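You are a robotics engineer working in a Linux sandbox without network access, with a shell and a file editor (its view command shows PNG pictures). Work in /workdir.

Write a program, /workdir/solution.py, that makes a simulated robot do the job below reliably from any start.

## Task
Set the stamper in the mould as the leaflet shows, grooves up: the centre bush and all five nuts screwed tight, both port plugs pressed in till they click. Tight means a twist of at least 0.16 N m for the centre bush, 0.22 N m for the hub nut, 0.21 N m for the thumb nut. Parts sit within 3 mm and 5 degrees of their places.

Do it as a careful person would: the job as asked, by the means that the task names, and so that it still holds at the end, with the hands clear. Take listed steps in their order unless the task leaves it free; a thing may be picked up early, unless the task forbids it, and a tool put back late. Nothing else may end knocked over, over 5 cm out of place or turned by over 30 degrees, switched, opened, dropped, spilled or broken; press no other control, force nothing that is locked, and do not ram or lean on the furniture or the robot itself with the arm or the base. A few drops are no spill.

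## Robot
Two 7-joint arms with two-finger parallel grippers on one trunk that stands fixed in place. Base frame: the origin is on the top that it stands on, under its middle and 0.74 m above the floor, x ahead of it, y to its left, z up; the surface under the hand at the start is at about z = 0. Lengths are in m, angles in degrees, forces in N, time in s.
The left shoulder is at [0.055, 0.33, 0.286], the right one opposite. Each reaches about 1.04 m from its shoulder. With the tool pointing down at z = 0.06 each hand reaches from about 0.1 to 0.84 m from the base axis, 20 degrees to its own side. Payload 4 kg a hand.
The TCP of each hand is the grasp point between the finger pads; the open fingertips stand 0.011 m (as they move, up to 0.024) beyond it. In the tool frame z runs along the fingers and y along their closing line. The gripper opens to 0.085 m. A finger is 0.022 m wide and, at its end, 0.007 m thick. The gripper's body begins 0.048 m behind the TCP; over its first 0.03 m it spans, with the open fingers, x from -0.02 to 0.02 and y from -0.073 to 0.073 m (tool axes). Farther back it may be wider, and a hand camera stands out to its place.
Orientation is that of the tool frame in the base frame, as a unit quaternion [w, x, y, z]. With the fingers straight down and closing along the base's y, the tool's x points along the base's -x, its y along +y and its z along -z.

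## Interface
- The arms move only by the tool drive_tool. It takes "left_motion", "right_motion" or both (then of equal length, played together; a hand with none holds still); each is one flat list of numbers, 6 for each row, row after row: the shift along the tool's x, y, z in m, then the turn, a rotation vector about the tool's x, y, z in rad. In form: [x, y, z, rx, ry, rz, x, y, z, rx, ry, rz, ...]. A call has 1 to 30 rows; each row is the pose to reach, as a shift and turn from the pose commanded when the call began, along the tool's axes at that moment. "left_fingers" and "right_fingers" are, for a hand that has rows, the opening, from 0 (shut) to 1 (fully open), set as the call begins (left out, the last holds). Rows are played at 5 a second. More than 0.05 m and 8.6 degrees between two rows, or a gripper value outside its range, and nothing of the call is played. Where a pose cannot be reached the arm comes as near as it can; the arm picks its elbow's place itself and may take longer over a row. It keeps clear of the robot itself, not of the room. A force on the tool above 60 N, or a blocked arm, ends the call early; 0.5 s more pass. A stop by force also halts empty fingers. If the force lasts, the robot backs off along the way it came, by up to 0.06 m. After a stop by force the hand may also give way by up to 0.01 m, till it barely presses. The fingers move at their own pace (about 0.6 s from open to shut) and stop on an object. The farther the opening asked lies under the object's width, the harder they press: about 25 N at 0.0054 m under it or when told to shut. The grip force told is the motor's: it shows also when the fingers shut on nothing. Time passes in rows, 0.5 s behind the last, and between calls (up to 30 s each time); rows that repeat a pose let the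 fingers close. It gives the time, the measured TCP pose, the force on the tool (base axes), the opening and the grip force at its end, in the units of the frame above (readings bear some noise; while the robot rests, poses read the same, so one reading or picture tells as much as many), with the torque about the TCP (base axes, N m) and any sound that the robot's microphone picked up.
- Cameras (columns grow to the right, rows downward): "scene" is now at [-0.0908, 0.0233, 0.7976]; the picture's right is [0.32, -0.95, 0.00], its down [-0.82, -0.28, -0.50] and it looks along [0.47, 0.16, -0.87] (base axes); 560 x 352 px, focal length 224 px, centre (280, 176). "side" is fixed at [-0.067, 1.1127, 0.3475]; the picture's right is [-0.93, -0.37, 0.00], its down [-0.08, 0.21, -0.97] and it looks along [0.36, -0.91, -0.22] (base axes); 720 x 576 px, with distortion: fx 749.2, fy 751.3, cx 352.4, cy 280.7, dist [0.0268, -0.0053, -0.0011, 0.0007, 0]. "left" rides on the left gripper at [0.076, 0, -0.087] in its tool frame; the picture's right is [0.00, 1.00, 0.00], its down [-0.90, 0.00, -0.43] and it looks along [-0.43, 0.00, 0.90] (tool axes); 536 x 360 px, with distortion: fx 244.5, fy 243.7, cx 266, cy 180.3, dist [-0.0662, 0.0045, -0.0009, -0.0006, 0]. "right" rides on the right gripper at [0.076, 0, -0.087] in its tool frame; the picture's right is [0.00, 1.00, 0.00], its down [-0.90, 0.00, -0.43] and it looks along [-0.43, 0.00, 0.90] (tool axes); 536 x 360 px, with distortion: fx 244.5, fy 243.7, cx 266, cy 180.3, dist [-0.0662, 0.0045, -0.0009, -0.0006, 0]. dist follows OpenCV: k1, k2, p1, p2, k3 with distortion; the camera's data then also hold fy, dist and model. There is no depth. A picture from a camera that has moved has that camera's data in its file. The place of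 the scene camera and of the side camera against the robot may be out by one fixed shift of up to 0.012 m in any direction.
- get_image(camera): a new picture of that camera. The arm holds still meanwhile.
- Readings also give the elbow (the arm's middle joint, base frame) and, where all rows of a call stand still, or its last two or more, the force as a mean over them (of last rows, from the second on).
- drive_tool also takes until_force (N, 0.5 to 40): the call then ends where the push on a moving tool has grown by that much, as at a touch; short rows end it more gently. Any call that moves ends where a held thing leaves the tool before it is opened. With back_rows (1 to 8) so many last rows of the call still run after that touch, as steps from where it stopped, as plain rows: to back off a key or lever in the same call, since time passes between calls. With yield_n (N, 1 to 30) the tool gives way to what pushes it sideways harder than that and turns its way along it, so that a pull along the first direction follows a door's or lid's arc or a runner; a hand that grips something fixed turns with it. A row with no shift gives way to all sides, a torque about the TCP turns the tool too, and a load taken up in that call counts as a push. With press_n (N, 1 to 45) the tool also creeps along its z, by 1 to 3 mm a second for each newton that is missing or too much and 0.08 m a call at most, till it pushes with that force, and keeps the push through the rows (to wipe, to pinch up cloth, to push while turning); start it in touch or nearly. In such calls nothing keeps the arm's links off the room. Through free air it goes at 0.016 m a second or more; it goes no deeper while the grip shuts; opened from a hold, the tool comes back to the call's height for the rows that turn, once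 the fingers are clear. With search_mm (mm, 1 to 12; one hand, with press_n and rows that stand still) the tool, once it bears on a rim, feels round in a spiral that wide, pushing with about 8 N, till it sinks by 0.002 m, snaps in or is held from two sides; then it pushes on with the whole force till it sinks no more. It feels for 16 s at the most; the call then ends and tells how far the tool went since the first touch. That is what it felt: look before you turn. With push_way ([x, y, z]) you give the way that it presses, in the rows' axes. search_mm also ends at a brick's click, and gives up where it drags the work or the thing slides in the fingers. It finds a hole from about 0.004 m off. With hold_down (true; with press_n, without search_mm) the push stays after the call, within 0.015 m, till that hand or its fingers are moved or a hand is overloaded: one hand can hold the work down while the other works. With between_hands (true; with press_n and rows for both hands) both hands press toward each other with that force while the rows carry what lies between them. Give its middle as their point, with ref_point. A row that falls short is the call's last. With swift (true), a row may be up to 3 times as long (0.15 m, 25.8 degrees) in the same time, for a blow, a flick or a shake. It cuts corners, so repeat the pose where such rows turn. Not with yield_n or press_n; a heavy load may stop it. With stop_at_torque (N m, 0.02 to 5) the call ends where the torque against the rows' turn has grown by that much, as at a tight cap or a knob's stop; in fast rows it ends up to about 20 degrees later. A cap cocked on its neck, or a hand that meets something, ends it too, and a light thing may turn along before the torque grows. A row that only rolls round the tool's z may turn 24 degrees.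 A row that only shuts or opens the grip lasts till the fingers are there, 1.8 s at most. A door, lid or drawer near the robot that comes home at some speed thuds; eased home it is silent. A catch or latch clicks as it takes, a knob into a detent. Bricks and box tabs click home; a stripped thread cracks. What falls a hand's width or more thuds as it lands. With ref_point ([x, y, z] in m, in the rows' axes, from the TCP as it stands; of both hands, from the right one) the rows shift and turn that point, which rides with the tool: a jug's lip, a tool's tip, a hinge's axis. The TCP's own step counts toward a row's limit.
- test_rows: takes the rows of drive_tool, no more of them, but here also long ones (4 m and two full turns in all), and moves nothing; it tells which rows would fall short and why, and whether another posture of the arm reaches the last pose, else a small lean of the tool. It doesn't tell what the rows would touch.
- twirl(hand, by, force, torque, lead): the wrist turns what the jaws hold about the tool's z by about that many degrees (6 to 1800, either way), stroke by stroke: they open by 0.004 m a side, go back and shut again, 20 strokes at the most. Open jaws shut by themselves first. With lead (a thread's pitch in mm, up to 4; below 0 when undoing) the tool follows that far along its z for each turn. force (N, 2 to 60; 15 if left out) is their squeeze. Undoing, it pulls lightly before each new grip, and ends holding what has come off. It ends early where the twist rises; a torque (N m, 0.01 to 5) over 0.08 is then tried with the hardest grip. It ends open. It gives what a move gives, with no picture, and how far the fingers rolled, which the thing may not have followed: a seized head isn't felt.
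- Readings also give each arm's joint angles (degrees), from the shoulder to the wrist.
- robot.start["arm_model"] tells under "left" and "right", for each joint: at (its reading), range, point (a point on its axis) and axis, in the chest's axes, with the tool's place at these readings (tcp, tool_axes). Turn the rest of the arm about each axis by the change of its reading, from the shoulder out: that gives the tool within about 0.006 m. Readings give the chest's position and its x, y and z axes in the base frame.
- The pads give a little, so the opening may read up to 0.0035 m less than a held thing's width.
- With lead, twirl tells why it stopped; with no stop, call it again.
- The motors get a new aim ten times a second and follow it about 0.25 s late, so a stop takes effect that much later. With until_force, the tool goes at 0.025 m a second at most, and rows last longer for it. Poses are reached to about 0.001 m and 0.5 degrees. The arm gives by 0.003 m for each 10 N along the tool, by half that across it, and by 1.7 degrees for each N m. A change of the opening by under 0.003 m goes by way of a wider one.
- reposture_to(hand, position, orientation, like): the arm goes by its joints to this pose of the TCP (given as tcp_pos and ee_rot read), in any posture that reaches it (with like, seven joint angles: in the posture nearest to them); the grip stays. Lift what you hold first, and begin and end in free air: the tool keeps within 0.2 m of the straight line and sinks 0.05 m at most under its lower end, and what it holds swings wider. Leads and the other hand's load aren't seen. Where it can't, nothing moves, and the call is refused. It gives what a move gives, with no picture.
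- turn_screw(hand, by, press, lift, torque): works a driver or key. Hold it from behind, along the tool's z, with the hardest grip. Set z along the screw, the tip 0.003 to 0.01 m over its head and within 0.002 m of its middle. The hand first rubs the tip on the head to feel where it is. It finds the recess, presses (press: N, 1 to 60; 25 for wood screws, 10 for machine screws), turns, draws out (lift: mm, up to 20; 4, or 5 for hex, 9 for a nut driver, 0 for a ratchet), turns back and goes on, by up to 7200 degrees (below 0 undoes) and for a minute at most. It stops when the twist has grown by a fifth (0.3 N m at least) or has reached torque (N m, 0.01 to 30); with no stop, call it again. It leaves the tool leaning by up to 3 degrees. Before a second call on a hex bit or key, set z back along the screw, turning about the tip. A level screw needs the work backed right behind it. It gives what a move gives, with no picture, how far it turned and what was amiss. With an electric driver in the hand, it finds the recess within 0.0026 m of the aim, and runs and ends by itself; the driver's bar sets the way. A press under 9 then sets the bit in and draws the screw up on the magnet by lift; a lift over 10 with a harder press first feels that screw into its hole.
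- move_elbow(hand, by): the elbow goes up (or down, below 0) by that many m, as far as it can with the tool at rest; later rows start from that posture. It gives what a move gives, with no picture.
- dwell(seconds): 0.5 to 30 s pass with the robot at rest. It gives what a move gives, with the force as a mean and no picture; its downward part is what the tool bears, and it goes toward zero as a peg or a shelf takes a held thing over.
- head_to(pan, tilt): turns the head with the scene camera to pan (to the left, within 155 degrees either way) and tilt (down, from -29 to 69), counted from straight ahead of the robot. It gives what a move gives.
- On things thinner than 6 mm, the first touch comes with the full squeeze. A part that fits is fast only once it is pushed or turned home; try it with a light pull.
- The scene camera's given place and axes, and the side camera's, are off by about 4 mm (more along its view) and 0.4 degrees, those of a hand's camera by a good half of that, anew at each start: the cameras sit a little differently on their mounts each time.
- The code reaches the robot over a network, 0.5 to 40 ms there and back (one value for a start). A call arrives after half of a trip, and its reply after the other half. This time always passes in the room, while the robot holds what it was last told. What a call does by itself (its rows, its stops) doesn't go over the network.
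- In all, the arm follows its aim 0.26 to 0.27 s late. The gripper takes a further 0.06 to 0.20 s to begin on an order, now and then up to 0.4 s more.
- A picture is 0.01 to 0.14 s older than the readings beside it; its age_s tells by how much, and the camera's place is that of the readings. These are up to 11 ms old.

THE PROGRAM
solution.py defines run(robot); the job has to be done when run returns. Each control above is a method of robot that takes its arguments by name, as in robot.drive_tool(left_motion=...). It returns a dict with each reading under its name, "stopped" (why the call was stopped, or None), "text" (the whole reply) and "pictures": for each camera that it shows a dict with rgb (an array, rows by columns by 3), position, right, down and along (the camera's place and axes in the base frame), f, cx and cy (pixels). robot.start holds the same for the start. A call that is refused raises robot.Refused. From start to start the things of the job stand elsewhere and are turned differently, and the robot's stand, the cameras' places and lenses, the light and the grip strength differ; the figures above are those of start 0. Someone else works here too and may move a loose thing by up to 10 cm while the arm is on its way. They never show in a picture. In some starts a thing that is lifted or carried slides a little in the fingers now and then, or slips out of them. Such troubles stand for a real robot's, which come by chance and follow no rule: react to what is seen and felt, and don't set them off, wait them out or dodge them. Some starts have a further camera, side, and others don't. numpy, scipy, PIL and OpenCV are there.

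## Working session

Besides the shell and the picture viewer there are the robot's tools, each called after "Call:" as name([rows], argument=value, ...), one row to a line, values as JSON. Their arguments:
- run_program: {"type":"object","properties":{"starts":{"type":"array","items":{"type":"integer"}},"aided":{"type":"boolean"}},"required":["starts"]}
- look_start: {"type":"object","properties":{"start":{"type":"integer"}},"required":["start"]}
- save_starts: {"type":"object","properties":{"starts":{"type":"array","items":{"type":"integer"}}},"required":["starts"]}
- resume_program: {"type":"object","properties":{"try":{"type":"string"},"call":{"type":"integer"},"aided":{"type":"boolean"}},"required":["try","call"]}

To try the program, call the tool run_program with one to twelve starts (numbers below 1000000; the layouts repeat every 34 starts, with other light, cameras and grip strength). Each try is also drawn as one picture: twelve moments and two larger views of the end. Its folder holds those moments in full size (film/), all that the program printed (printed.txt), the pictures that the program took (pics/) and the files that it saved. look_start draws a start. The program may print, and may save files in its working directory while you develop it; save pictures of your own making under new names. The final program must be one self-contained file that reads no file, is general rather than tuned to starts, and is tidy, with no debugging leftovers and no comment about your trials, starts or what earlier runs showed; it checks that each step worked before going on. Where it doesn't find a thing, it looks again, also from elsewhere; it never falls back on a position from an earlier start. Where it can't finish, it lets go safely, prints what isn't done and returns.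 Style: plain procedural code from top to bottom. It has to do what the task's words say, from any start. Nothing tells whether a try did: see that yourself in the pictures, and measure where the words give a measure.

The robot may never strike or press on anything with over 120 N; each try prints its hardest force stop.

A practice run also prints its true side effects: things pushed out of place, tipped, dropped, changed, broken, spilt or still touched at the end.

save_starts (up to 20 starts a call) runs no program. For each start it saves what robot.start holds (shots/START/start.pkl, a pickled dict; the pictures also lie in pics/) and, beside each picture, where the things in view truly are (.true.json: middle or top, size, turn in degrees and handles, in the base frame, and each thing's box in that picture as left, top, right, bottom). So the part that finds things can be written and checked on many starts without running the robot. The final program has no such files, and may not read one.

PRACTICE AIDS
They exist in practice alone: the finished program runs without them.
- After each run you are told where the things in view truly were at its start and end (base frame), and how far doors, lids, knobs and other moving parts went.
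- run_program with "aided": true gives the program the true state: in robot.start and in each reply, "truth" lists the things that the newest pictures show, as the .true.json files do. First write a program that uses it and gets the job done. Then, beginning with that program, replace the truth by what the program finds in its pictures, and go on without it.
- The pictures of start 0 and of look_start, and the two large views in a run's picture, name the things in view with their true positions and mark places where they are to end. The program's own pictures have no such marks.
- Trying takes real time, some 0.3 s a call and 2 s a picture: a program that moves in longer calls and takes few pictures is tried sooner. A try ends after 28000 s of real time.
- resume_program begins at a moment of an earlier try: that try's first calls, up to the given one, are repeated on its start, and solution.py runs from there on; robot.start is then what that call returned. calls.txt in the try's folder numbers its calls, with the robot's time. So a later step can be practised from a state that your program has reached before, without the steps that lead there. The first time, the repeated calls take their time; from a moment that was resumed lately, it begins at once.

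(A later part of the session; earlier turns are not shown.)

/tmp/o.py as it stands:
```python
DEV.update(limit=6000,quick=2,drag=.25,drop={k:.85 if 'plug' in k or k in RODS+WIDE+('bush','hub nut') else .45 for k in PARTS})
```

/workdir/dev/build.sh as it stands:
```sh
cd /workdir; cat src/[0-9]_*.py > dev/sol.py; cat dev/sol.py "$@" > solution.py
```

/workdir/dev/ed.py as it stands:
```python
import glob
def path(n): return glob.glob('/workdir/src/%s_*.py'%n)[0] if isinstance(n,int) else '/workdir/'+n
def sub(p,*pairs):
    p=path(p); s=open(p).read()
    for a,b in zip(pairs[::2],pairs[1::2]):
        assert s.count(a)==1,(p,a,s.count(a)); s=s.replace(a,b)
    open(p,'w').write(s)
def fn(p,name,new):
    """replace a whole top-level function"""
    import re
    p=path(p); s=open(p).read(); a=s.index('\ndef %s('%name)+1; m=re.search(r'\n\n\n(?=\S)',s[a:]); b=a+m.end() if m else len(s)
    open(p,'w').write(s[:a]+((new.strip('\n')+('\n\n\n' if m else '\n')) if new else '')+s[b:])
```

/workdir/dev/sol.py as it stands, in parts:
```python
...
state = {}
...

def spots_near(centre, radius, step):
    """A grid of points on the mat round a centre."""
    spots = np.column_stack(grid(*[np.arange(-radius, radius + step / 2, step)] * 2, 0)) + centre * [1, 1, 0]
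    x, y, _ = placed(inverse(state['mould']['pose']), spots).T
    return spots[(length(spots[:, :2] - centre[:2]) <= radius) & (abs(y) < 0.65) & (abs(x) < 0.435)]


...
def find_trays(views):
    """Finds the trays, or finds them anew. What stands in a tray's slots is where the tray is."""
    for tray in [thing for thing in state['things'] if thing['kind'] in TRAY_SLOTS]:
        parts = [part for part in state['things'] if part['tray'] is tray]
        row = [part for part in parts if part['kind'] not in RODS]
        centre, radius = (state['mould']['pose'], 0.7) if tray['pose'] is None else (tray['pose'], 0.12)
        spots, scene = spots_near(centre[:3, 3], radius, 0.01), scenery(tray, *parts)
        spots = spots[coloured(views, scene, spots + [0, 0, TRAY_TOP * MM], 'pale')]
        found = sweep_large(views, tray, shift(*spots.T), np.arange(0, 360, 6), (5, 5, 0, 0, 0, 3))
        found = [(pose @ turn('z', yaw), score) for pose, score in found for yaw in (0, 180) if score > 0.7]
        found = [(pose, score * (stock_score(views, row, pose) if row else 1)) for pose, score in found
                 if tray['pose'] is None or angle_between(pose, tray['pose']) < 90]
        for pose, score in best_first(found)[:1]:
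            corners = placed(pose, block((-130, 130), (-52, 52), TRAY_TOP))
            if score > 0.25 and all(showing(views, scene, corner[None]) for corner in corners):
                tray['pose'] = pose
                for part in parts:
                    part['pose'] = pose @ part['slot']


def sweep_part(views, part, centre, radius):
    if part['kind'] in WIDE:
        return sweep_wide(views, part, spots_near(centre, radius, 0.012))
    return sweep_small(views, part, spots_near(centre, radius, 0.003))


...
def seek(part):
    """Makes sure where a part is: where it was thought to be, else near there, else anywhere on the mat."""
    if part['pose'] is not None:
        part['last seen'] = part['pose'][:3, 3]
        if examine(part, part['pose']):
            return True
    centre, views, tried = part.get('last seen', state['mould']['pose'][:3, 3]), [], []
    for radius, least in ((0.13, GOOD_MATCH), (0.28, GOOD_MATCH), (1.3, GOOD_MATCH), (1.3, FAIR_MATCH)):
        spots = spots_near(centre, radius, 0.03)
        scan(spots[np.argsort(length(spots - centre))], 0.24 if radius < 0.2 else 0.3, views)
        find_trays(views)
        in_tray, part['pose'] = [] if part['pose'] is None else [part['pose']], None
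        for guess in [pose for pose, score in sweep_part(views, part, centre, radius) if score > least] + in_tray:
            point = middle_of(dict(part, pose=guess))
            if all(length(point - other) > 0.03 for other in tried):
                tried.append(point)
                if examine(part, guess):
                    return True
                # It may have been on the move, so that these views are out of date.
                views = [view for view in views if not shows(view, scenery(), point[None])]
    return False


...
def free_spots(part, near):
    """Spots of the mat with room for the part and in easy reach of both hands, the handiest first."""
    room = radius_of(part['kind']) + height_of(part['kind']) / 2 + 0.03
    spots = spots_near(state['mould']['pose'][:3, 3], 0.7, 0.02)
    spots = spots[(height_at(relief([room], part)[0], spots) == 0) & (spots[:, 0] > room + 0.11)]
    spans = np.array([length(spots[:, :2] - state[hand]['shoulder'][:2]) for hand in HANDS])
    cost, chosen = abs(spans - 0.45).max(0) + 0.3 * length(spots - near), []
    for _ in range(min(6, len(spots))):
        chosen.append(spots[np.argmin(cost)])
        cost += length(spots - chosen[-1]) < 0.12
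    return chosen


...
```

```bash
cd /workdir; python3 - <<'E'
import sys; sys.path.insert(0,'dev')
from ed import *
sub(4,'''def spots_near(centre, radius, step):
    """A grid of points on the mat round a centre."""''','''def spots_near(centre, radius, step, border=0):
    """A grid of points on the mat round a centre, leaving out a border along the mat's edges."""''',
"(abs(y) < 0.65) & (abs(x) < 0.435)","(abs(y) < 0.65 - border) & (abs(x) < 0.435 - border)",
"spots_near(centre[:3, 3], radius, 0.01)","spots_near(centre[:3, 3], radius, 0.01, 0.06)",
"spots_near(centre, radius, 0.012)","spots_near(centre, radius, 0.012, 0.04)",
"spots_near(centre, radius, 0.03)","spots_near(centre, radius, 0.03, 0.015)")
sub(5,"spots_near(state['mould']['pose'][:3, 3], 0.7, 0.02)","spots_near(state['mould']['pose'][:3, 3], 0.7, 0.02, 0.08)")
E
sh dev/build.sh; awk 'length>120' src/*.py; cat src/3_vision.py
```

```text
# ---------------------------------------------------------------------------------------------
# Pictures
# ---------------------------------------------------------------------------------------------

def ramp(values, zero, one):
    return np.clip((values - zero) / (one - zero), 0, 1)


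def colour_maps(smooth):
    """How much each pixel looks like each material, in per cent. The green mat gives the colour balance."""
    level = np.log(smooth + 6)
    red, green, blue = np.moveaxis(level, 2, 0)
    on_mat = (green - red > 0.08) & (green > blue) & (smooth[..., 1] > 50)
    mat = np.median(level[on_mat], 0) if on_mat.mean() > 0.02 else np.log([94, 113, 96])
    red, green, blue = np.moveaxis(level - mat, 2, 0)
    warm, cool, light = red - green - 0.21, blue - green - 0.1, np.max([red, green, blue], 0)
    hue, chroma = angle_of(cool, warm), np.hypot(warm, cool)
    maps = {'mat': ramp(warm, -0.07, -0.13) * ramp(cool, 0.12, 0.04) * ramp(light, -1.3, -0.9),
            'red': ramp(chroma, 0.3, 0.5) * ramp(abs(hue), 30, 20),
            'blue': ramp(chroma, 0.3, 0.45) * ramp(abs(hue - 128), 42, 30),
            'orange': ramp(chroma, 0.3, 0.45) * ramp(abs(hue + 40), 21, 14),
            'brass': ramp(chroma, 0.25, 0.4) * ramp(abs(hue + 82), 32, 24)}
    grey = (1 - maps['mat']) * ramp(chroma, 0.45, 0.3)
    maps.update(black=grey * ramp(light, 0.2, -0.4), pale=grey * ramp(light, 0.05, 0.35),
                steel=grey * ramp(light, -0.8, -0.4))
    for name, width in (('glint', 11), ('gleam', 23)):
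        # A stripe narrower than so many pixels: a highlight or, amid glare, a shade.
        highlight, shade = [cv2.morphologyEx(green, way, np.ones((width, width)))
                            for way in (cv2.MORPH_TOPHAT, cv2.MORPH_BLACKHAT)]
        highlight += shade * maps['steel'] * ramp(green + shade, 0.45, 0.6)
        maps[name] = ramp(cv2.dilate(highlight, np.ones((3, 3))), 0.004 * width, 0.015 * width)
    return {name: (100 * values + 0.5).astype(np.uint8) for name, values in maps.items()}


def edge_map(smooth):
    """At each pixel a complex number: how clear an edge is there (0 to 1), at twice its normal's angle."""
    level = np.sqrt(smooth + 6)
    slopes = cv2.Scharr(level, -1, 1, 0, scale=1 / 32) + 1j * cv2.Scharr(level, -1, 0, 1, scale=1 / 32)
    strength = (abs(slopes) ** 2).sum(-1)
    floor = 3 * np.median(strength) + 0.5 * cv2.GaussianBlur(strength, (0, 0), 3) + 0.005
    return (slopes ** 2).sum(-1) / (strength + floor)


def make_view(picture, pose):
    """A picture with its camera's pose and the maps that things are matched against."""
    smooth = cv2.GaussianBlur(picture['rgb'].astype(np.float32), (0, 0), 0.7)
    view = dict(picture=picture, pose=pose, smooth=smooth, maps=colour_maps(smooth), edges=edge_map(smooth))
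    view['free'] = np.pad(np.ones(np.subtract(smooth.shape[:2], 6), np.uint8), 3)
    return view


def hand_view(hand, picture, gap):
    view = make_view(picture, camera_pose(picture) @ state[hand]['camera error'])
    view['tool'] = tool_pose(picture)
    for piece in hand_pieces(gap)[:8] + [block((-20, 20), (-30, 30), (-50, -70))]:
        corners = project(view, placed(view['tool'], piece[piece[:, 2] > -0.076]))
        cv2.fillConvexPoly(view['free'], cv2.convexHull(corners.round().astype(np.int32)), 0)
    view['free'] = cv2.erode(view['free'], np.ones((5, 5), np.uint8))
    return view


def snap(hand):
    picture = state['robot'].get_image(camera=hand)['pictures'][hand]
    return hand_view(hand, picture, reading(hand, 'finger_gap'))


def project(view, points):
    """Pixels of points in the base frame."""
    picture = view['picture']
    seen = (points - view['pose'][:3, 3]) @ view['pose'][:3, :3]
    depth = np.maximum(seen[..., 2], 0.5 * length(seen[..., :2]) + 1e-6)
    x, y = seen[..., 0] / depth, seen[..., 1] / depth
    k1, k2, p1, p2 = picture.get('dist', np.zeros(4))[:4]
    square = x * x + y * y
    gain = 1 + square * (k1 + square * k2)
    x, y = (x * gain + 2 * p1 * x * y + p2 * (square + 2 * x * x),
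            y * gain + 2 * p2 * x * y + p1 * (square + 2 * y * y))
    return np.stack([picture['f'] * x + picture['cx'], picture.get('fy', picture['f']) * y + picture['cy']], -1)


def sample(image, pixels):
    pixels = (pixels + 0.5).astype(int)
    return image[pixels[..., 1].clip(0, image.shape[0] - 1), pixels[..., 0].clip(0, image.shape[1] - 1)]


# ---------------------------------------------------------------------------------------------
# How the things look: their edges, and places on and beside them whose colour is known
# ---------------------------------------------------------------------------------------------

def covered(kind, eye, points, grow, behind_too=False):
    """Whether a round part, grown by so many mm, lies between the eye and each point."""
    hit = np.zeros(len(points), bool)
    way = points - eye + 1e-9
    profile = PARTS[kind]['profile']
    for (r0, z0), (r1, z1) in zip(profile, profile[1:]):
        if z1 - z0 > max(0, -2 * grow):
            ends = (np.array([[z0 - grow], [z1 + grow]]) * MM - eye[2]) / way[:, 2]
            near, far = ends.min(0).clip(0), ends.max(0).clip(None, np.inf if behind_too else 1)
            share = (-(way[:, :2] @ eye[:2]) / dot(way[:, :2], way[:, :2])).clip(near, far)
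            hit |= (near < far) & (length(eye[:2] + share[:, None] * way[:, :2]) < (min(r0, r1) + grow) * MM)
    return hit


def outline(kind, eye):
    """The edges of a thing that show from the eye, as points with tangents, in its own frame."""
    if kind == 'mould':
        edges = [rectangle(120, 160, PLATE_TOP, 12)]
        edges += [circle(x, y, PLATE_TOP, r, n) for x, y in PORTS.values() for r, n in ((16, 24), (4.7, 10))]
        edges += [circle(x, y, PLATE_TOP, 7.5) for x, y in PILLAR_HOLES]
        if not any(thing['kind'] == 'stamper' and thing['done'] for thing in state['things']):
            edges += [circle(0, 0, PLATEN_TOP, 86, 48), circle(0, 0, PLATEN_TOP, 15.6)]
        return np.vstack(edges)
    if kind == 'leaflet':
        return line((0, -170, 2), (0, 110, 2), 40)
    if kind in TRAY_SLOTS:
        return rectangle(130, 52, TRAY_TOP, 6)
    if kind == 'ring':
        outer = circle(0, 0, 12, 106, 96)
        lugs = np.vstack([circle(x, y, 12, 13.5, 24) for x, y in STUDS])
        return np.vstack([outer[abs(abs(outer[:, 0]) - abs(outer[:, 1])) > 0.02], circle(0, 0, 12, 88, 72),
                          lugs[length(lugs[:, :2]) > 0.109]] + [circle(x, y, 12, 5.2, 12) for x, y in STUDS])
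    profile, bore = PARTS[kind]['profile'], PARTS[kind]['bore']
    edges = [circle(0, 0, z, r, int(np.clip(2 * r, 8, 72))) for r, z in profile]
    if bore:
        edges += [circle(0, 0, z, bore, 16) for z in (0, profile[-1][1])]
    for (r0, z0), (r1, z1) in zip(profile, profile[1:]):
        if z1 - z0 >= 5 and length(eye[:2]) > r0 * MM:
            spread = np.degrees(np.arccos(r0 * MM / length(eye[:2])))
            for a in angle_of(eye[1], eye[0]) + np.array([spread, -spread]):
                edges.append(line((r0 * cos(a), r0 * sin(a), z0), (r1 * cos(a), r1 * sin(a), z1),
                                  int((z1 - z0) / 4)))
    edges = np.vstack(edges)
    return edges[~covered(kind, eye, edges[:, :3], -0.05)]


@functools.lru_cache
def innards(kind):
    """Points well within a round part."""
    profile = PARTS[kind]['profile']
    return np.vstack([circle(0, 0, z, 0.75 * r0, 6)[:, :3] for (r0, z0), (_, z1) in zip(profile, profile[1:])
                      for z in np.arange(z0 + 2, z1 - 1, max(4, (z1 - z0) / 9))])


def streaks(kind):
    """Lengthwise streaks within a rod, as points with tangents, and the same past both its ends."""
    within = np.c_[innards(kind), np.tile([0, 0, 1], (len(innards(kind)), 1))]
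    past, half = within.copy(), height_of(kind) / 2
    past[:, 2] = half + 0.6 * (within[:, 2] - half) + np.sign(within[:, 2] - half) * (half + 0.003)
    return within, past


def probes(kind, eye):
    """Groups of points in a thing's frame: (points, material, weight). The weights add up to 1 at best."""
    if kind == 'mould':
        return ([(circle(x, y, PLATE_TOP, 10, 8), colour, 0.25) for colour, (x, y) in PORTS.items()]
                + [(rectangle(110, 150, PLATE_TOP, 30), 'mat', -0.5), (rectangle(135, 175, 14, 30), 'mat', 0.5)])
    if kind == 'leaflet':
        return [(line((x, -170, z), (x, 110, z), 20), colour, 0.5) for x, z, colour in ((-6, 0, 'mat'), (4, 6, 'pale'))]
    if kind in TRAY_SLOTS:
        part, *_ = TRAY_SLOTS[kind][0]
        row = np.vstack([circle(x, y, z + 14, 5, 4) for _, x, y, z in TRAY_SLOTS[kind][:4]])
        return [(rectangle(124, 46, TRAY_TOP, 18), 'pale', 0.5), (rectangle(138, 60, TRAY_TOP, 18), 'pale', -0.5),
                (rectangle(138, 60, 14, 30), 'mat', 0.2), (row, PARTS[part]['colour'], 0.3)]
    if kind == 'ring':
        return [(circle(0, 0, 10, 97, 32), 'orange', 0.6),
                (np.vstack([circle(x * 1.04, y * 1.04, 10, 6, 4) for x, y in STUDS]), 'orange', 0.4)]
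    if kind == 'stamper':
        return [(circle(0, 0, 1, 93, 32), 'mat', -1), (circle(0, 0, 1, 107, 32), 'mat', 0.6),
                (circle(0, 0, 1, 65, 16), 'steel', 0.4)]
    colour = PARTS[kind]['colour']
    if kind in RODS:
        return [(line((0, 0, 4), (0, 0, height_of(kind) / MM - 4), 18), colour, 1)]
    middle = np.array([0, 0, height_of(kind) / 2])
    across = unit(np.cross(eye - middle, [1e-3, 0, 1]))
    upward = unit(np.cross(across, eye - middle))
    a, b = grid(*[np.arange(-0.06, 0.06, 0.004)] * 2)
    points = middle + a[:, None] * across + b[:, None] * upward
    beside = points[covered(kind, eye, points, 5, True) & ~covered(kind, eye, points, 1.5, True)]
    return [(innards(kind), colour, 1), (beside, colour, -1)]


# ---------------------------------------------------------------------------------------------
# Matching things to pictures
# ---------------------------------------------------------------------------------------------

def scenery(*without):
    """What may bear or hide a thing: the relief with and without the wide parts, which overhang."""
    wide = [thing for thing in state['things'] if thing['kind'] in WIDE]
    return relief([0], *without, keep_out=False) + relief([0], *without, *wide, keep_out=False)


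def blocked(scene, points):
    under_top, under_floor = [height_at(heights, points) - points[..., 2] for heights in scene]
    return (under_floor > 0.001) | (abs(under_top - 0.004) < 0.003)


def model_of(thing):
    """A thing as it is matched: its kind, and the scenery round it."""
    return thing['kind'], scenery(thing)


def eye_in(view, pose):
    return placed(inverse(pose), view['pose'][:3, 3])[0]


def in_sight(view, scene, points):
    """Whether the scenery leaves the line of sight to each point clear."""
    rays = points[:, None] + unit(view['pose'][:3, 3] - points)[:, None] * np.arange(0.003, 0.12, 0.004)[:, None]
    return ~blocked(scene, rays).any(1)


def unhidden(view, scene, pose, points):
    return points[in_sight(view, scene, placed(pose, points[:, :3]))]


def edges_shown(view, model, pose):
    return unhidden(view, model[1], pose, outline(model[0], eye_in(view, pose)))


def edge_pixels(view, pose, edges):
    """Where the edges lie in the base frame and in the picture, and their normals in the picture."""
    points = placed(pose, edges[:, :3])
    pixels = project(view, points)
    tangents = unit(project(view, points + 1e-4 * rotated(pose, edges[:, 3:])) - pixels)
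    return points, pixels, tangents[..., ::-1] * [1, -1]


def colour_score(views, model, poses, typical):
    """For each of a stack of poses near the typical one, how well the colours fit the thing there."""
    score = 0
    for same in zip(*[probes(model[0], eye_in(view, typical)) for view in views]):
        total = count = 0
        for view, (points, colour, weight) in zip(views, same):
            shown = unhidden(view, model[1], typical, points) if weight == 1 else points
            pixels = project(view, placed(poses, shown[:, :3]))
            free = sample(view['free'], pixels)
            total += weight / 100 * (sample(view['maps'][colour], pixels) * free).sum(-1) / max(len(shown), 6)
            count += free.sum(-1) / max(len(shown), 6)
        score += total / np.maximum(count, 0.6)
    return score


def edge_score(views, model, poses, typical, lines=None):
    """For each of a stack of poses near the typical one, how well the thing's edges, or other lines, show there."""
    total = count = 0
    for view in views:
        edges = edges_shown(view, model, typical) if lines is None else unhidden(view, model[1], typical, lines)
        _, pixels, normals = edge_pixels(view, poses, edges)
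        free = sample(view['free'], pixels)
        total += ((sample(view['edges'], pixels) * (normals @ [1, -1j]) ** 2).real * free).sum(-1)
        count += free.sum(-1)
    return total / (count + 6)


def likeness(views, model, poses, typical):
    """Polished steel has no colour of its own; lying, it shines in streaks that run its length and no farther."""
    kind, edges = model[0], edge_score(views, model, poses, typical)
    if kind not in RODS:
        return 0.7 * edges + 0.3 * colour_score(views, model, poses, typical)
    if not is_lying(kind, typical):
        return edges
    within, past = [edge_score(views, model, poses, typical, lines) for lines in streaks(kind)]
    shine = np.minimum(1, 0.4 + colour_score(views, model, poses, typical))
    return shine * (0.7 * edges + 0.8 * within - 0.6 * np.maximum(past, 0))


def measure_edges(view, model, pose, reach):
    """Seeks each edge of the thing across itself, so many pixels either way.

    Gives the points found, how their pixels move with them, how far off they are, and how many
    points were in view.
    """
    points, pixels, normals = edge_pixels(view, pose, edges_shown(view, model, pose))
    if not len(points):
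        return points, points, np.zeros(0), 0
    steps = np.arange(-reach - 0.5, reach + 0.51, 0.25)
    spots = (pixels[:, None] + normals[:, None] * steps[:, None]).astype(np.float32)
    colours = cv2.remap(view['smooth'], spots[..., 0], spots[..., 1], cv2.INTER_CUBIC)
    slope, steps = length(colours[:, 4:] - colours[:, :-4]), steps[2:-2]
    before, here, after = slope[:, :-2], slope[:, 1:-1], slope[:, 2:]
    peaks = here * ((here >= before) & (here > after)) * sample(view['free'], spots[:, 3:-3])
    best = np.arange(len(points)), np.argmax(peaks * np.exp(-(steps[1:-1] / reach) ** 2), 1)
    bend = np.minimum(before[best] - 2 * here[best] + after[best], -1e-6)
    offsets = steps[1:-1][best[1]] + 0.125 * (before[best] - after[best]) / bend
    in_view = sample(view['free'], pixels) > 0
    found = in_view & (peaks[best] > 4)
    moves = np.stack([dot(project(view, points + step) - pixels, normals) for step in 1e-5 * np.eye(3)], 1) / 1e-5
    return points[found], moves[found], offsets[found], in_view.sum()


def sensitivity(frame, points, moves):
    """How the edges move in the picture as the points shift along and turn about a frame's axes."""
    return np.c_[moves @ frame[:3, :3], np.cross(points - frame[:3, 3], moves) @ frame[:3, :3]]


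def robust_step(matrix, offsets, spread, so_far, scale):
    """The step that best explains the offsets, heedless of strays, given how far it is likely to go."""
    matrix, weights = matrix * spread, 1 / (1 + (offsets / (3 * scale)) ** 2)
    for _ in range(6):
        step = np.linalg.solve((matrix.T * weights) @ matrix + np.eye(len(spread)),
                               (matrix.T * weights) @ offsets - so_far / (spread + 1e-12))
        weights = 1 / (1 + ((offsets - matrix @ step) / scale) ** 2) ** 2
    return step * spread


def match(views, model, pose, spread, frame=None):
    """Lays a thing on what the pictures show near a pose: by trial first, then edge on edge.

    spread tells how far it may be out, along (mm) and about (degrees) the axes of the frame.
    Gives the pose and how good the match is, from 0 to 1.
    """
    if frame is None:
        frame = shift(*placed(pose, [0, 0, height_of(model[0]) / 2 if model[0] in PARTS else 0])[0])
    spread, start = np.r_[np.multiply(spread[:3], MM), np.radians(spread[3:])], inverse(frame) @ pose
    best = np.zeros((1, 6))
    for width, steps in zip((1, 0.5, 0.25, 0.12), np.random.default_rng(0).standard_normal((4, 400, 6))):
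        steps = np.vstack([best, np.resize(best, steps.shape) + width * steps])
        poses = frame @ nudge(steps * spread) @ start
        scores = likeness(views, model, poses, poses[0]) - 0.006 * dot(steps, steps * (spread > 0))
        best = steps[np.argsort(-scores)[:10]]
    total = best[0] * spread
    for reach in (3, 2, 1.5, 1.5):
        pose = frame @ nudge(total) @ start
        points, moves, offsets, in_view = zip(*[measure_edges(view, model, pose, reach) for view in views])
        matrix, offsets = sensitivity(frame, np.vstack(points), np.vstack(moves)), np.concatenate(offsets)
        step = robust_step(matrix, offsets, spread, total, reach / 2)
        total += step
    pose = frame @ nudge(total) @ start
    fit = (abs(offsets - matrix @ step) < 0.7).sum() / (sum(in_view) + 6)
    return pose, 0.3 * fit + likeness(views, model, pose, pose)


def calibrate(views, model, mould):
    """Finds how a hand's camera sits on its mount, and the mould, from views of it from all round."""
    spread = np.array([20, 20, 0, 0, 0, 50, 5, 5, 5, 8, 8, 8]) * MM
    cameras, start, total = [view['pose'] for view in views], mould, np.zeros(12)
    for reach in (10, 8, 6, 4, 3, 2, 1.5, 1.5):
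        found = [measure_edges(view, model, mould, reach) for view in views]
        matrix = np.vstack([np.c_[sensitivity(mould, points, moves), -sensitivity(view['pose'], points, moves)]
                            for view, (points, moves, _, _) in zip(views, found)])
        offsets = np.concatenate([offsets for _, _, offsets, _ in found])
        step = robust_step(matrix, offsets, spread, total, reach / 2)
        total += step
        mould = start @ nudge(total[:6])
        for view, camera in zip(views, cameras):
            view['pose'] = camera @ nudge(total[6:])
    fit = (abs(offsets - matrix @ step) < 0.7).sum() / max(sum(count for *_, count in found), 200)
    return nudge(total[6:]), mould, fit


def showing(views, scene, points):
    """The views that show some of the points: the most of them and from the nearest first."""
    worth = [(shows(view, scene, points) / length(points - view['pose'][:3, 3])).sum() for view in views]
    return [views[i] for i in np.argsort(worth)[::-1] if worth[i] > 0]


def tiles_of(spots, size, sorts=0):
    """The spots' indices in groups of neighbours of one level and one sort."""
    keys = np.c_[spots / [size, size, 0.005], np.broadcast_to(sorts, len(spots))]
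    tiles = np.unique(np.round(keys), axis=0, return_inverse=True)[1].ravel()
    return [np.flatnonzero(tiles == tile) for tile in np.unique(tiles)]


def best_first(found):
    return sorted(found, key=lambda entry: -entry[1])


def shows(view, scene, points, margin=0):
    """Whether each point shows in the view, by so many pixels within its free field."""
    shown = sample(cv2.erode(view['free'], np.ones((2 * margin + 1,) * 2)), project(view, points)) > 0
    shown[shown] = in_sight(view, scene, points[shown])
    return shown


def coloured(views, scene, points, colour):
    """Whether that colour is at or next to each point in a fair share of the views that show it."""
    hue = count = 0
    for view in views:
        shown = shows(view, scene, points)
        hue += shown / 100 * sample(cv2.dilate(view['maps'][colour], np.ones((7, 7))), project(view, points))
        count += shown
    return hue > 0.5 * np.maximum(count, 1.6)


def grain_at(views, scene, points, blur):
    """At each point a complex number: how well the edges round it run one way, at twice that way's yaw."""
    grain = count = 0
    for view in views:
        shown, pixels = shows(view, scene, points), project(view, points)
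        real, imaginary = [sample(cv2.GaussianBlur(edges, (0, 0), blur), pixels)
                           for edges in (view['edges'].real, view['edges'].imag)]
        ahead = unit(project(view, points + [MM, 0, 0]) - pixels) @ [1, 1j]
        grain -= shown * (real - 1j * imaginary) * ahead ** 2
        count += shown
    return grain / np.maximum(count, 1.3)


def sweep_large(views, thing, stations, yaws, spread):
    """The likeliest poses of a large flat thing, turned at one of the stations, each with its match, best first."""
    model, found = model_of(thing), []
    for tile in tiles_of(stations[:, :3, 3] * [1, 1, 0.25], 0.12):
        near = showing(views, model[1], stations[tile, :3, 3].mean(0) + circle(0, 0, 30, 110)[:, :3])
        if near:
            poses = np.concatenate(stations[tile] @ turn('z', yaws)[:, None])
            scores = colour_score(near[:3], model, poses, poses[len(tile) // 2])
            found += [(poses[i], scores[i], near[:5]) for i in np.argsort(-scores)[:2]]
    return best_first(match(near, model, pose, spread) for pose, _, near in best_first(found)[:6])


def sweep_wide(views, part, spots):
    """The likeliest poses of the stamper or the ring: level at any height or, once lost, aslant on the relief."""
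    kind, spread = part['kind'], (8, 8, 8, 6, 6, 4)
    yaws = np.arange(0, 90 if kind == 'ring' else 1, 8)
    level = np.concatenate([above(shift(*spots.T), z) for z in np.arange(0.005, 0.09, 0.02)])
    found = sweep_large(views, part, level, yaws, spread)
    if 'last seen' in part and len(spots):
        heights, = relief([0.006], part, keep_out=False)
        underside = np.vstack([circle(0, 0, 0, r, r // 2)[:, :3] for r in range(94, PARTS[kind]['bore'] + 5, -12)])
        slopes = turn('x', np.arange(-40, 41, 5))[:, None] @ turn('y', np.arange(-40, 41, 5))
        aslant = []
        for poses in shift(*spots.T)[:, None] @ np.concatenate(slopes):
            lifts = -headroom(heights, poses, underside)
            aslant.append(above(poses[lifts.argmin()], lifts.min()))
        found += sweep_large(views, part, np.array(aslant), yaws, spread)
    return best_first(found)


def resting_poses(kind):
    """The ways that a small part can rest with its middle over the origin: upright, upside down, lying."""
    height = height_of(kind)
    lying = shift(z=radius_of(kind)) @ turn('z', np.arange(0, 360, 10 if height > 0.06 else 20)) @ turn('y', 90)
    return np.concatenate([[np.eye(4), end_for_end(kind)], lying @ shift(z=-height / 2)])


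def laid_on(heights, kind, spots, yaws):
    """Poses in which a part that points that way, its middle over a spot, bears on the relief with both halves.

    Gives a stack for each slope at which it can.
    """
    height, (radii, levels) = height_of(kind), np.multiply(PARTS[kind]['profile'], MM).T
    along = np.linspace(0, height, 32)
    keel = np.c_[np.interp(along, levels, radii), 0 * along, along]
    slopes = turn('y', np.arange(30, 151, 10)) @ shift(z=-height / 2)
    poses = shift(*spots.T[:2]) @ turn('z', yaws) @ slopes[:, None]
    lifts = np.array([-headroom(heights, poses, half) for half in np.split(keel, 2)])
    steady = np.ptp(lifts, axis=0) < 0.07 * height
    return [stack[able] for stack, able in zip(above(poses, lifts.max(0)), steady) if able.any()]


def seats_of(kind):
    """Where a part of that kind may stand in a hole or on a peg, in the mould and in the trays."""
    seats = [(state['mould'], *place, PARTS[kind]['levels'][1]) for part, place in STEPS if part == kind]
    seats += [(tray, *slot) for tray in state['things'] for part, *slot in TRAY_SLOTS.get(tray['kind'], [])
              if part == kind and tray['pose'] is not None]
    return [thing['pose'] @ shift(*np.multiply(place, MM)) for thing, *place in seats]


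def match_resting(views, model, pose):
    """Matches a part that may lie anyhow near the pose, but is not sunk into what bears it, nor is a stud."""
    kind, (_, floor) = model
    level = kind in RODS and abs(tilt_of(pose) - 90) < 3
    pose, score = match(views, model, pose, (3, 3, 0.7, 1, 1, 6) if level else (3, 3, 4, 6, 6, 6))
    if kind in TWO_WAY and tilt_of(pose) > 90:
        pose = pose @ end_for_end(kind)
    studs = placed(state['mould']['pose'], np.pad(STUDS, ((0, 0), (0, 1))) * MM)
    if kind == 'pin' and not is_lying(kind, pose) and length((studs - pose[:3, 3])[:, :2]).min() < 0.006:
        score = 0
    body = placed(pose, np.vstack(pieces(kind)))
    sunk = height_at(floor, body).min() - body[:, 2].min()
    return above(pose, sunk if 0 < sunk < 0.004 else 0), score - ramp(body[:, 2].min(), -0.003, -0.02)


def vacant(part, points):
    """Whether each point is clear of the part's twins, and of the places where it was sought by hand in vain."""
    taken = [middle_of(other) for other in state['things']
             if other['kind'] == part['kind'] and other is not part and other['pose'] is not None]
    taken = np.reshape(taken + part['not at'], (-1, 3))
    return (length((points[..., None, :] - taken)[..., :2]) > max(0.015, 1.7 * radius_of(part['kind']))).all(-1)


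def likely_poses(views, model, heights, spots):
    """Stacks of like poses in which a small part may rest on the relief at the spots, going by colour or grain."""
    kind, scene = model
    spots, ways = np.c_[spots[:, :2], height_at(heights, spots)], (0, 180)[kind in TWO_WAY:]
    levels = min(radius_of(kind), height_of(kind) / 2) + np.arange(0, 0.25 * height_of(kind), 0.007)
    if kind not in RODS:
        spots = spots[np.any([coloured(views, scene, spots + [0, 0, z], PARTS[kind]['colour']) for z in levels], 0)]
        for tile in tiles_of(spots, 0.04):
            lying = [laid_on(heights, kind, spots[tile], yaw + way) for yaw in range(0, 180, 20) for way in ways]
            yield sum(lying, list(shift(*spots[tile].T) @ resting_poses(kind)[:2, None]))
        return
    for tile in tiles_of(spots, 0.06):
        yield [shift(*spots[tile].T)]
    grains = np.array([grain_at(views, scene, spots + [0, 0, z], 1.5 + 300 * radius_of(kind)) for z in levels])
    grain = np.take_along_axis(grains, abs(grains).argmax(0)[None], 0)[0]
    spots, yaws = spots[abs(grain) > 0.25], np.angle(grain[abs(grain) > 0.25], deg=True) / 2
    for tile in tiles_of(spots, 0.06, yaws / 30):
        yield sum([laid_on(heights, kind, spots[tile], yaws[tile] + way) for way in ways], [])


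def sweep_small(views, part, spots):
    """The likeliest poses of a small part on whatever lies at the spots, each with its match, best first."""
    model = kind, (top, floor) = model_of(part)
    spots, found = spots[vacant(part, spots)], []
    overhung = height_at(widened(top - floor, height_of(kind) / 2), spots) > 0
    for heights, area in ((top, spots), (floor, spots[overhung])):
        for stacks in filter(len, likely_poses(views, model, heights, area)):
            near = showing(views, model[1], placed(stacks[0], [0, 0, height_of(kind) / 2])[:, 0])[:4] or views[:1]
            scores = [likeness(near, model, poses, poses[len(poses) // 2]) for poses in stacks]
            found += best_first((poses[score.argmax()], score.max()) for poses, score in zip(stacks, scores))[:3]
    seats = [seat for seat in seats_of(kind) if (length(spots[:, :2] - seat[:2, 3]) < 0.004).any()]
    return best_first(match_resting(showing(views, model[1], placed(pose, innards(kind)))[:4] or views, model, pose)
                      for pose in [pose for pose, _ in best_first(found)[:10]] + seats)


def sweep_tumbled(views, part, point):
    """The likeliest poses of a small part that is propped or wedged anyhow, its middle near the point.

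    With such freedom a match comes more easily, so it counts for less; the less, the more it is within other things.
    """
    model = kind, scene = model_of(part)
    middles, found = shift(*(block(*[np.arange(-9, 10, 3)] * 3) + point).T), []
    for tilt in range(15, 91 if kind in TWO_WAY else 180, 15):
        for yaw in np.linspace(0, 360, int(24 * sin(tilt)) + 1, endpoint=False):
            poses = middles @ turn('z', yaw) @ turn('y', tilt) @ shift(z=-height_of(kind) / 2)
            scores = likeness(views, model, poses, poses[len(poses) // 2])
            found.append((poses[scores.argmax()], scores.max()))
    found = [match_resting(views, model, pose) for pose, _ in best_first(found)[:5]]
    return [(pose, score - 0.1 - blocked(scene, placed(pose, innards(kind))).mean()) for pose, score in found]
```

```bash
cd /workdir; for r in runs/02[0-7]_*; do [ -f $r/log.txt ] && dev/B $(basename $r) 0 99999 999 | awk -v r=$(basename $r) '/^==/{h=$0; n=0; if($0~/MISS/){p=2}else p=0; if(p)print r,substr($0,1,70); next} {n++; if(p&&n==1||(n==1&&h!~/held/&&$0~/no\(/))print "   ",r,substr(h,3,9),substr($0,1,110)}'; done | head -50
```

```text
021_start0 ==pillar (85, 135) r16>z10 p.15e148 MISS
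    021_start0 pillar (8 882: [#486 0.50 125,467,16 t90/0 e151] FAILED no hand can get at the pillar
021_start0 ==pillar (85, -135) l-8>z10 p.08e90 MISS
    021_start0 pillar (8 935: [#498 0.52 142,540,12 t90/0 e96] FAILED no hand can get at the pillar
021_start14 ==pillar (85, -135) r-0>z10 p.01e96 MISS
    021_start14 pillar (8 943: no(#548 0.21) scan [#566 0.72 171,156,68 t180/0 e15] r-50>z11 p.60e15 m.35e17 held m.19e18 put
021_start3 ==pillar (85, -135) r-0>z10 p.05e225 MISS
    021_start3 pillar (8 802: no(#423 0.37) scan [#452 0.49 232,2,15 t90/90 e254] FAILED no hand can get at the pillar
021_start6 ==pillar (85, 135) l-0>z10 p.03e155 MISS
    021_start6 pillar (8 1178: no(#670 0.30) scan no(#691 0.22) no(#701 0.28) no(#710 0.25) scan [#733 0.72 410,727,67 t180/0 e14] l50>
021_start6 ==pillar (85, -135) l-0>z10 p.04e97 MISS
    021_start6 pillar (8 1459: no(#807 0.19) scan [#825 0.66 381,672,66 t180/0 e13] l55>z11 p.67e13 m.47e13 held m.41e14 put
023_start23 ==bush (0, 0) l-16>z33 p.96e3 MISS
    023_start23 bush (0,  140: [#94 0.93 151,486,53 t0/0 e1] l-16>z33 p.93 m.92 held m.89 put g.84 screwT pressT
023_start28 ==bush (0, 0) l0>z33 p.21e25 MISS
    023_start28 bush (0,  163: [#97 0.92 217,203,52 t0/0 e1] l-8>z33 p.90 m.93 held SLIP noput
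023_start30 ==hub nut (0, 0) l8>z76 p1.01 SLIP MISS
    023_start30 hub nut ( 316: [#159 0.99 297,-385,33 t0/0 e1] l16>z76 p1.06 m1.05 held m.85 put g1.00 screwT pressT
    023_start31 red plug  1399: no(#452 0.48) scan [#474 0.99 102,-614,17 t179/180 e1] r-50>z11 p.86 m.75 held m.77 put
023_start34 ==thumb nut (-82, 82) l-8>z79 p1.04 SLIP MISS
    023_start34 thumb nut 1265: [#405 1.00 242,-153,34 t1/0 e1] l-7>z79 p1.04 m.95 held m.89 put g.95 screwT pressT
    026_start70 red plug  1526: no(-) scan [#929 0.86 509,-362,11 t91/90 e1] r41>z18 p.83 m.89 held DROP noput
    026_start75 red plug  1422: no(-) scan [#893 0.86 138,195,11 t90/90 e2] r10>z11 p.86 m.74 held m.77 put
026_start77 ==bush (0, 0) l-16>z33 p.06e45 MISS
    026_start77 bush (0,  140: [#89 0.91 184,483,53 t0/0 e1] l-8>z33 p.86 m.92 held DROP put g.27e100
    027_start86 red plug  1847: no(-) scan [#1116 0.90 129,-75,11 t90/90 e1] l40>z18 p.89 m.88 held DROP noput
027_start87 ==stamper (0, 0) l0>z58 p.98 SLIP MISS
    027_start87 stamper ( 365: [#199 1.05 414,300,51 t0/0 e1] l0>z58 p.98 m.99 held DROP noput
  File "/workdir/dev/B", line 19, in <module>
    elif 'reach_for' in l: m=re.search(r'-> (\w).*?\[(.*?)\] cramped=(\w).*span=(\d+) to \[(.*?)\]',l); o+=f" {m[1].upper() if m[3]=='T' else m[1]}{V(m[2])[3]:.0f}>z{V(m[5])[2]:.0f}"
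                                                                                                                               ~^^^
TypeError: 'NoneType' object is not subscriptable
Traceback (most recent call last):
  File "/workdir/dev/B", line 19, in <module>
    elif 'reach_for' in l: m=re.search(r'-> (\w).*?\[(.*?)\] cramped=(\w).*span=(\d+) to \[(.*?)\]',l); o+=f" {m[1].upper() if m[3]=='T' else m[1]}{V(m[2])[3]:.0f}>z{V(m[5])[2]:.0f}"
                                                                                                                               ~^^^
TypeError: 'NoneType' object is not subscriptable
Traceback (most recent call last):
  File "/workdir/dev/B", line 19, in <module>
    elif 'reach_for' in l: m=re.search(r'-> (\w).*?\[(.*?)\] cramped=(\w).*span=(\d+) to \[(.*?)\]',l); o+=f" {m[1].upper() if m[3]=='T' else m[1]}{V(m[2])[3]:.0f}>z{V(m[5])[2]:.0f}"
                                                                                                                               ~^^^
TypeError: 'NoneType' object is not subscriptable
Traceback (most recent call last):
  File "/workdir/dev/B", line 19, in <module>
    elif 'reach_for' in l: m=re.search(r'-> (\w).*?\[(.*?)\] cramped=(\w).*span=(\d+) to \[(.*?)\]',l); o+=f" {m[1].upper() if m[3]=='T' else m[1]}{V(m[2])[3]:.0f}>z{V(m[5])[2]:.0f}"
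                                                                                                                               ~^^^
TypeError: 'NoneType' object is not subscriptable
Traceback (most recent call last):
  File "/workdir/dev/B", line 19, in <module>
    elif 'reach_for' in l: m=re.search(r'-> (\w).*?\[(.*?)\] cramped=(\w).*span=(\d+) to \[(.*?)\]',l); o+=f" {m[1].upper() if m[3]=='T' else m[1]}{V(m[2])[3]:.0f}>z{V(m[5])[2]:.0f}"
                                                                                                                               ~^^^
TypeError: 'NoneType' object is not subscriptable
Traceback (most recent call last):
  File "/workdir/dev/B", line 19, in <module>
    elif 'reach_for' in l: m=re.search(r'-> (\w).*?\[(.*?)\] cramped=(\w).*span=(\d+) to \[(.*?)\]',l); o+=f" {m[1].upper() if m[3]=='T' else m[1]}{V(m[2])[3]:.0f}>z{V(m[5])[2]:.0f}"
                                                                                                                               ~^^^
TypeError: 'NoneType' object is not subscriptable
```

```bash
cd /workdir; echo "DEV.update(limit=7000)" > /tmp/o.py; sh dev/build.sh dev/h_base.py dev/x2.py /tmp/o.py
```

```text
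(no output)
```

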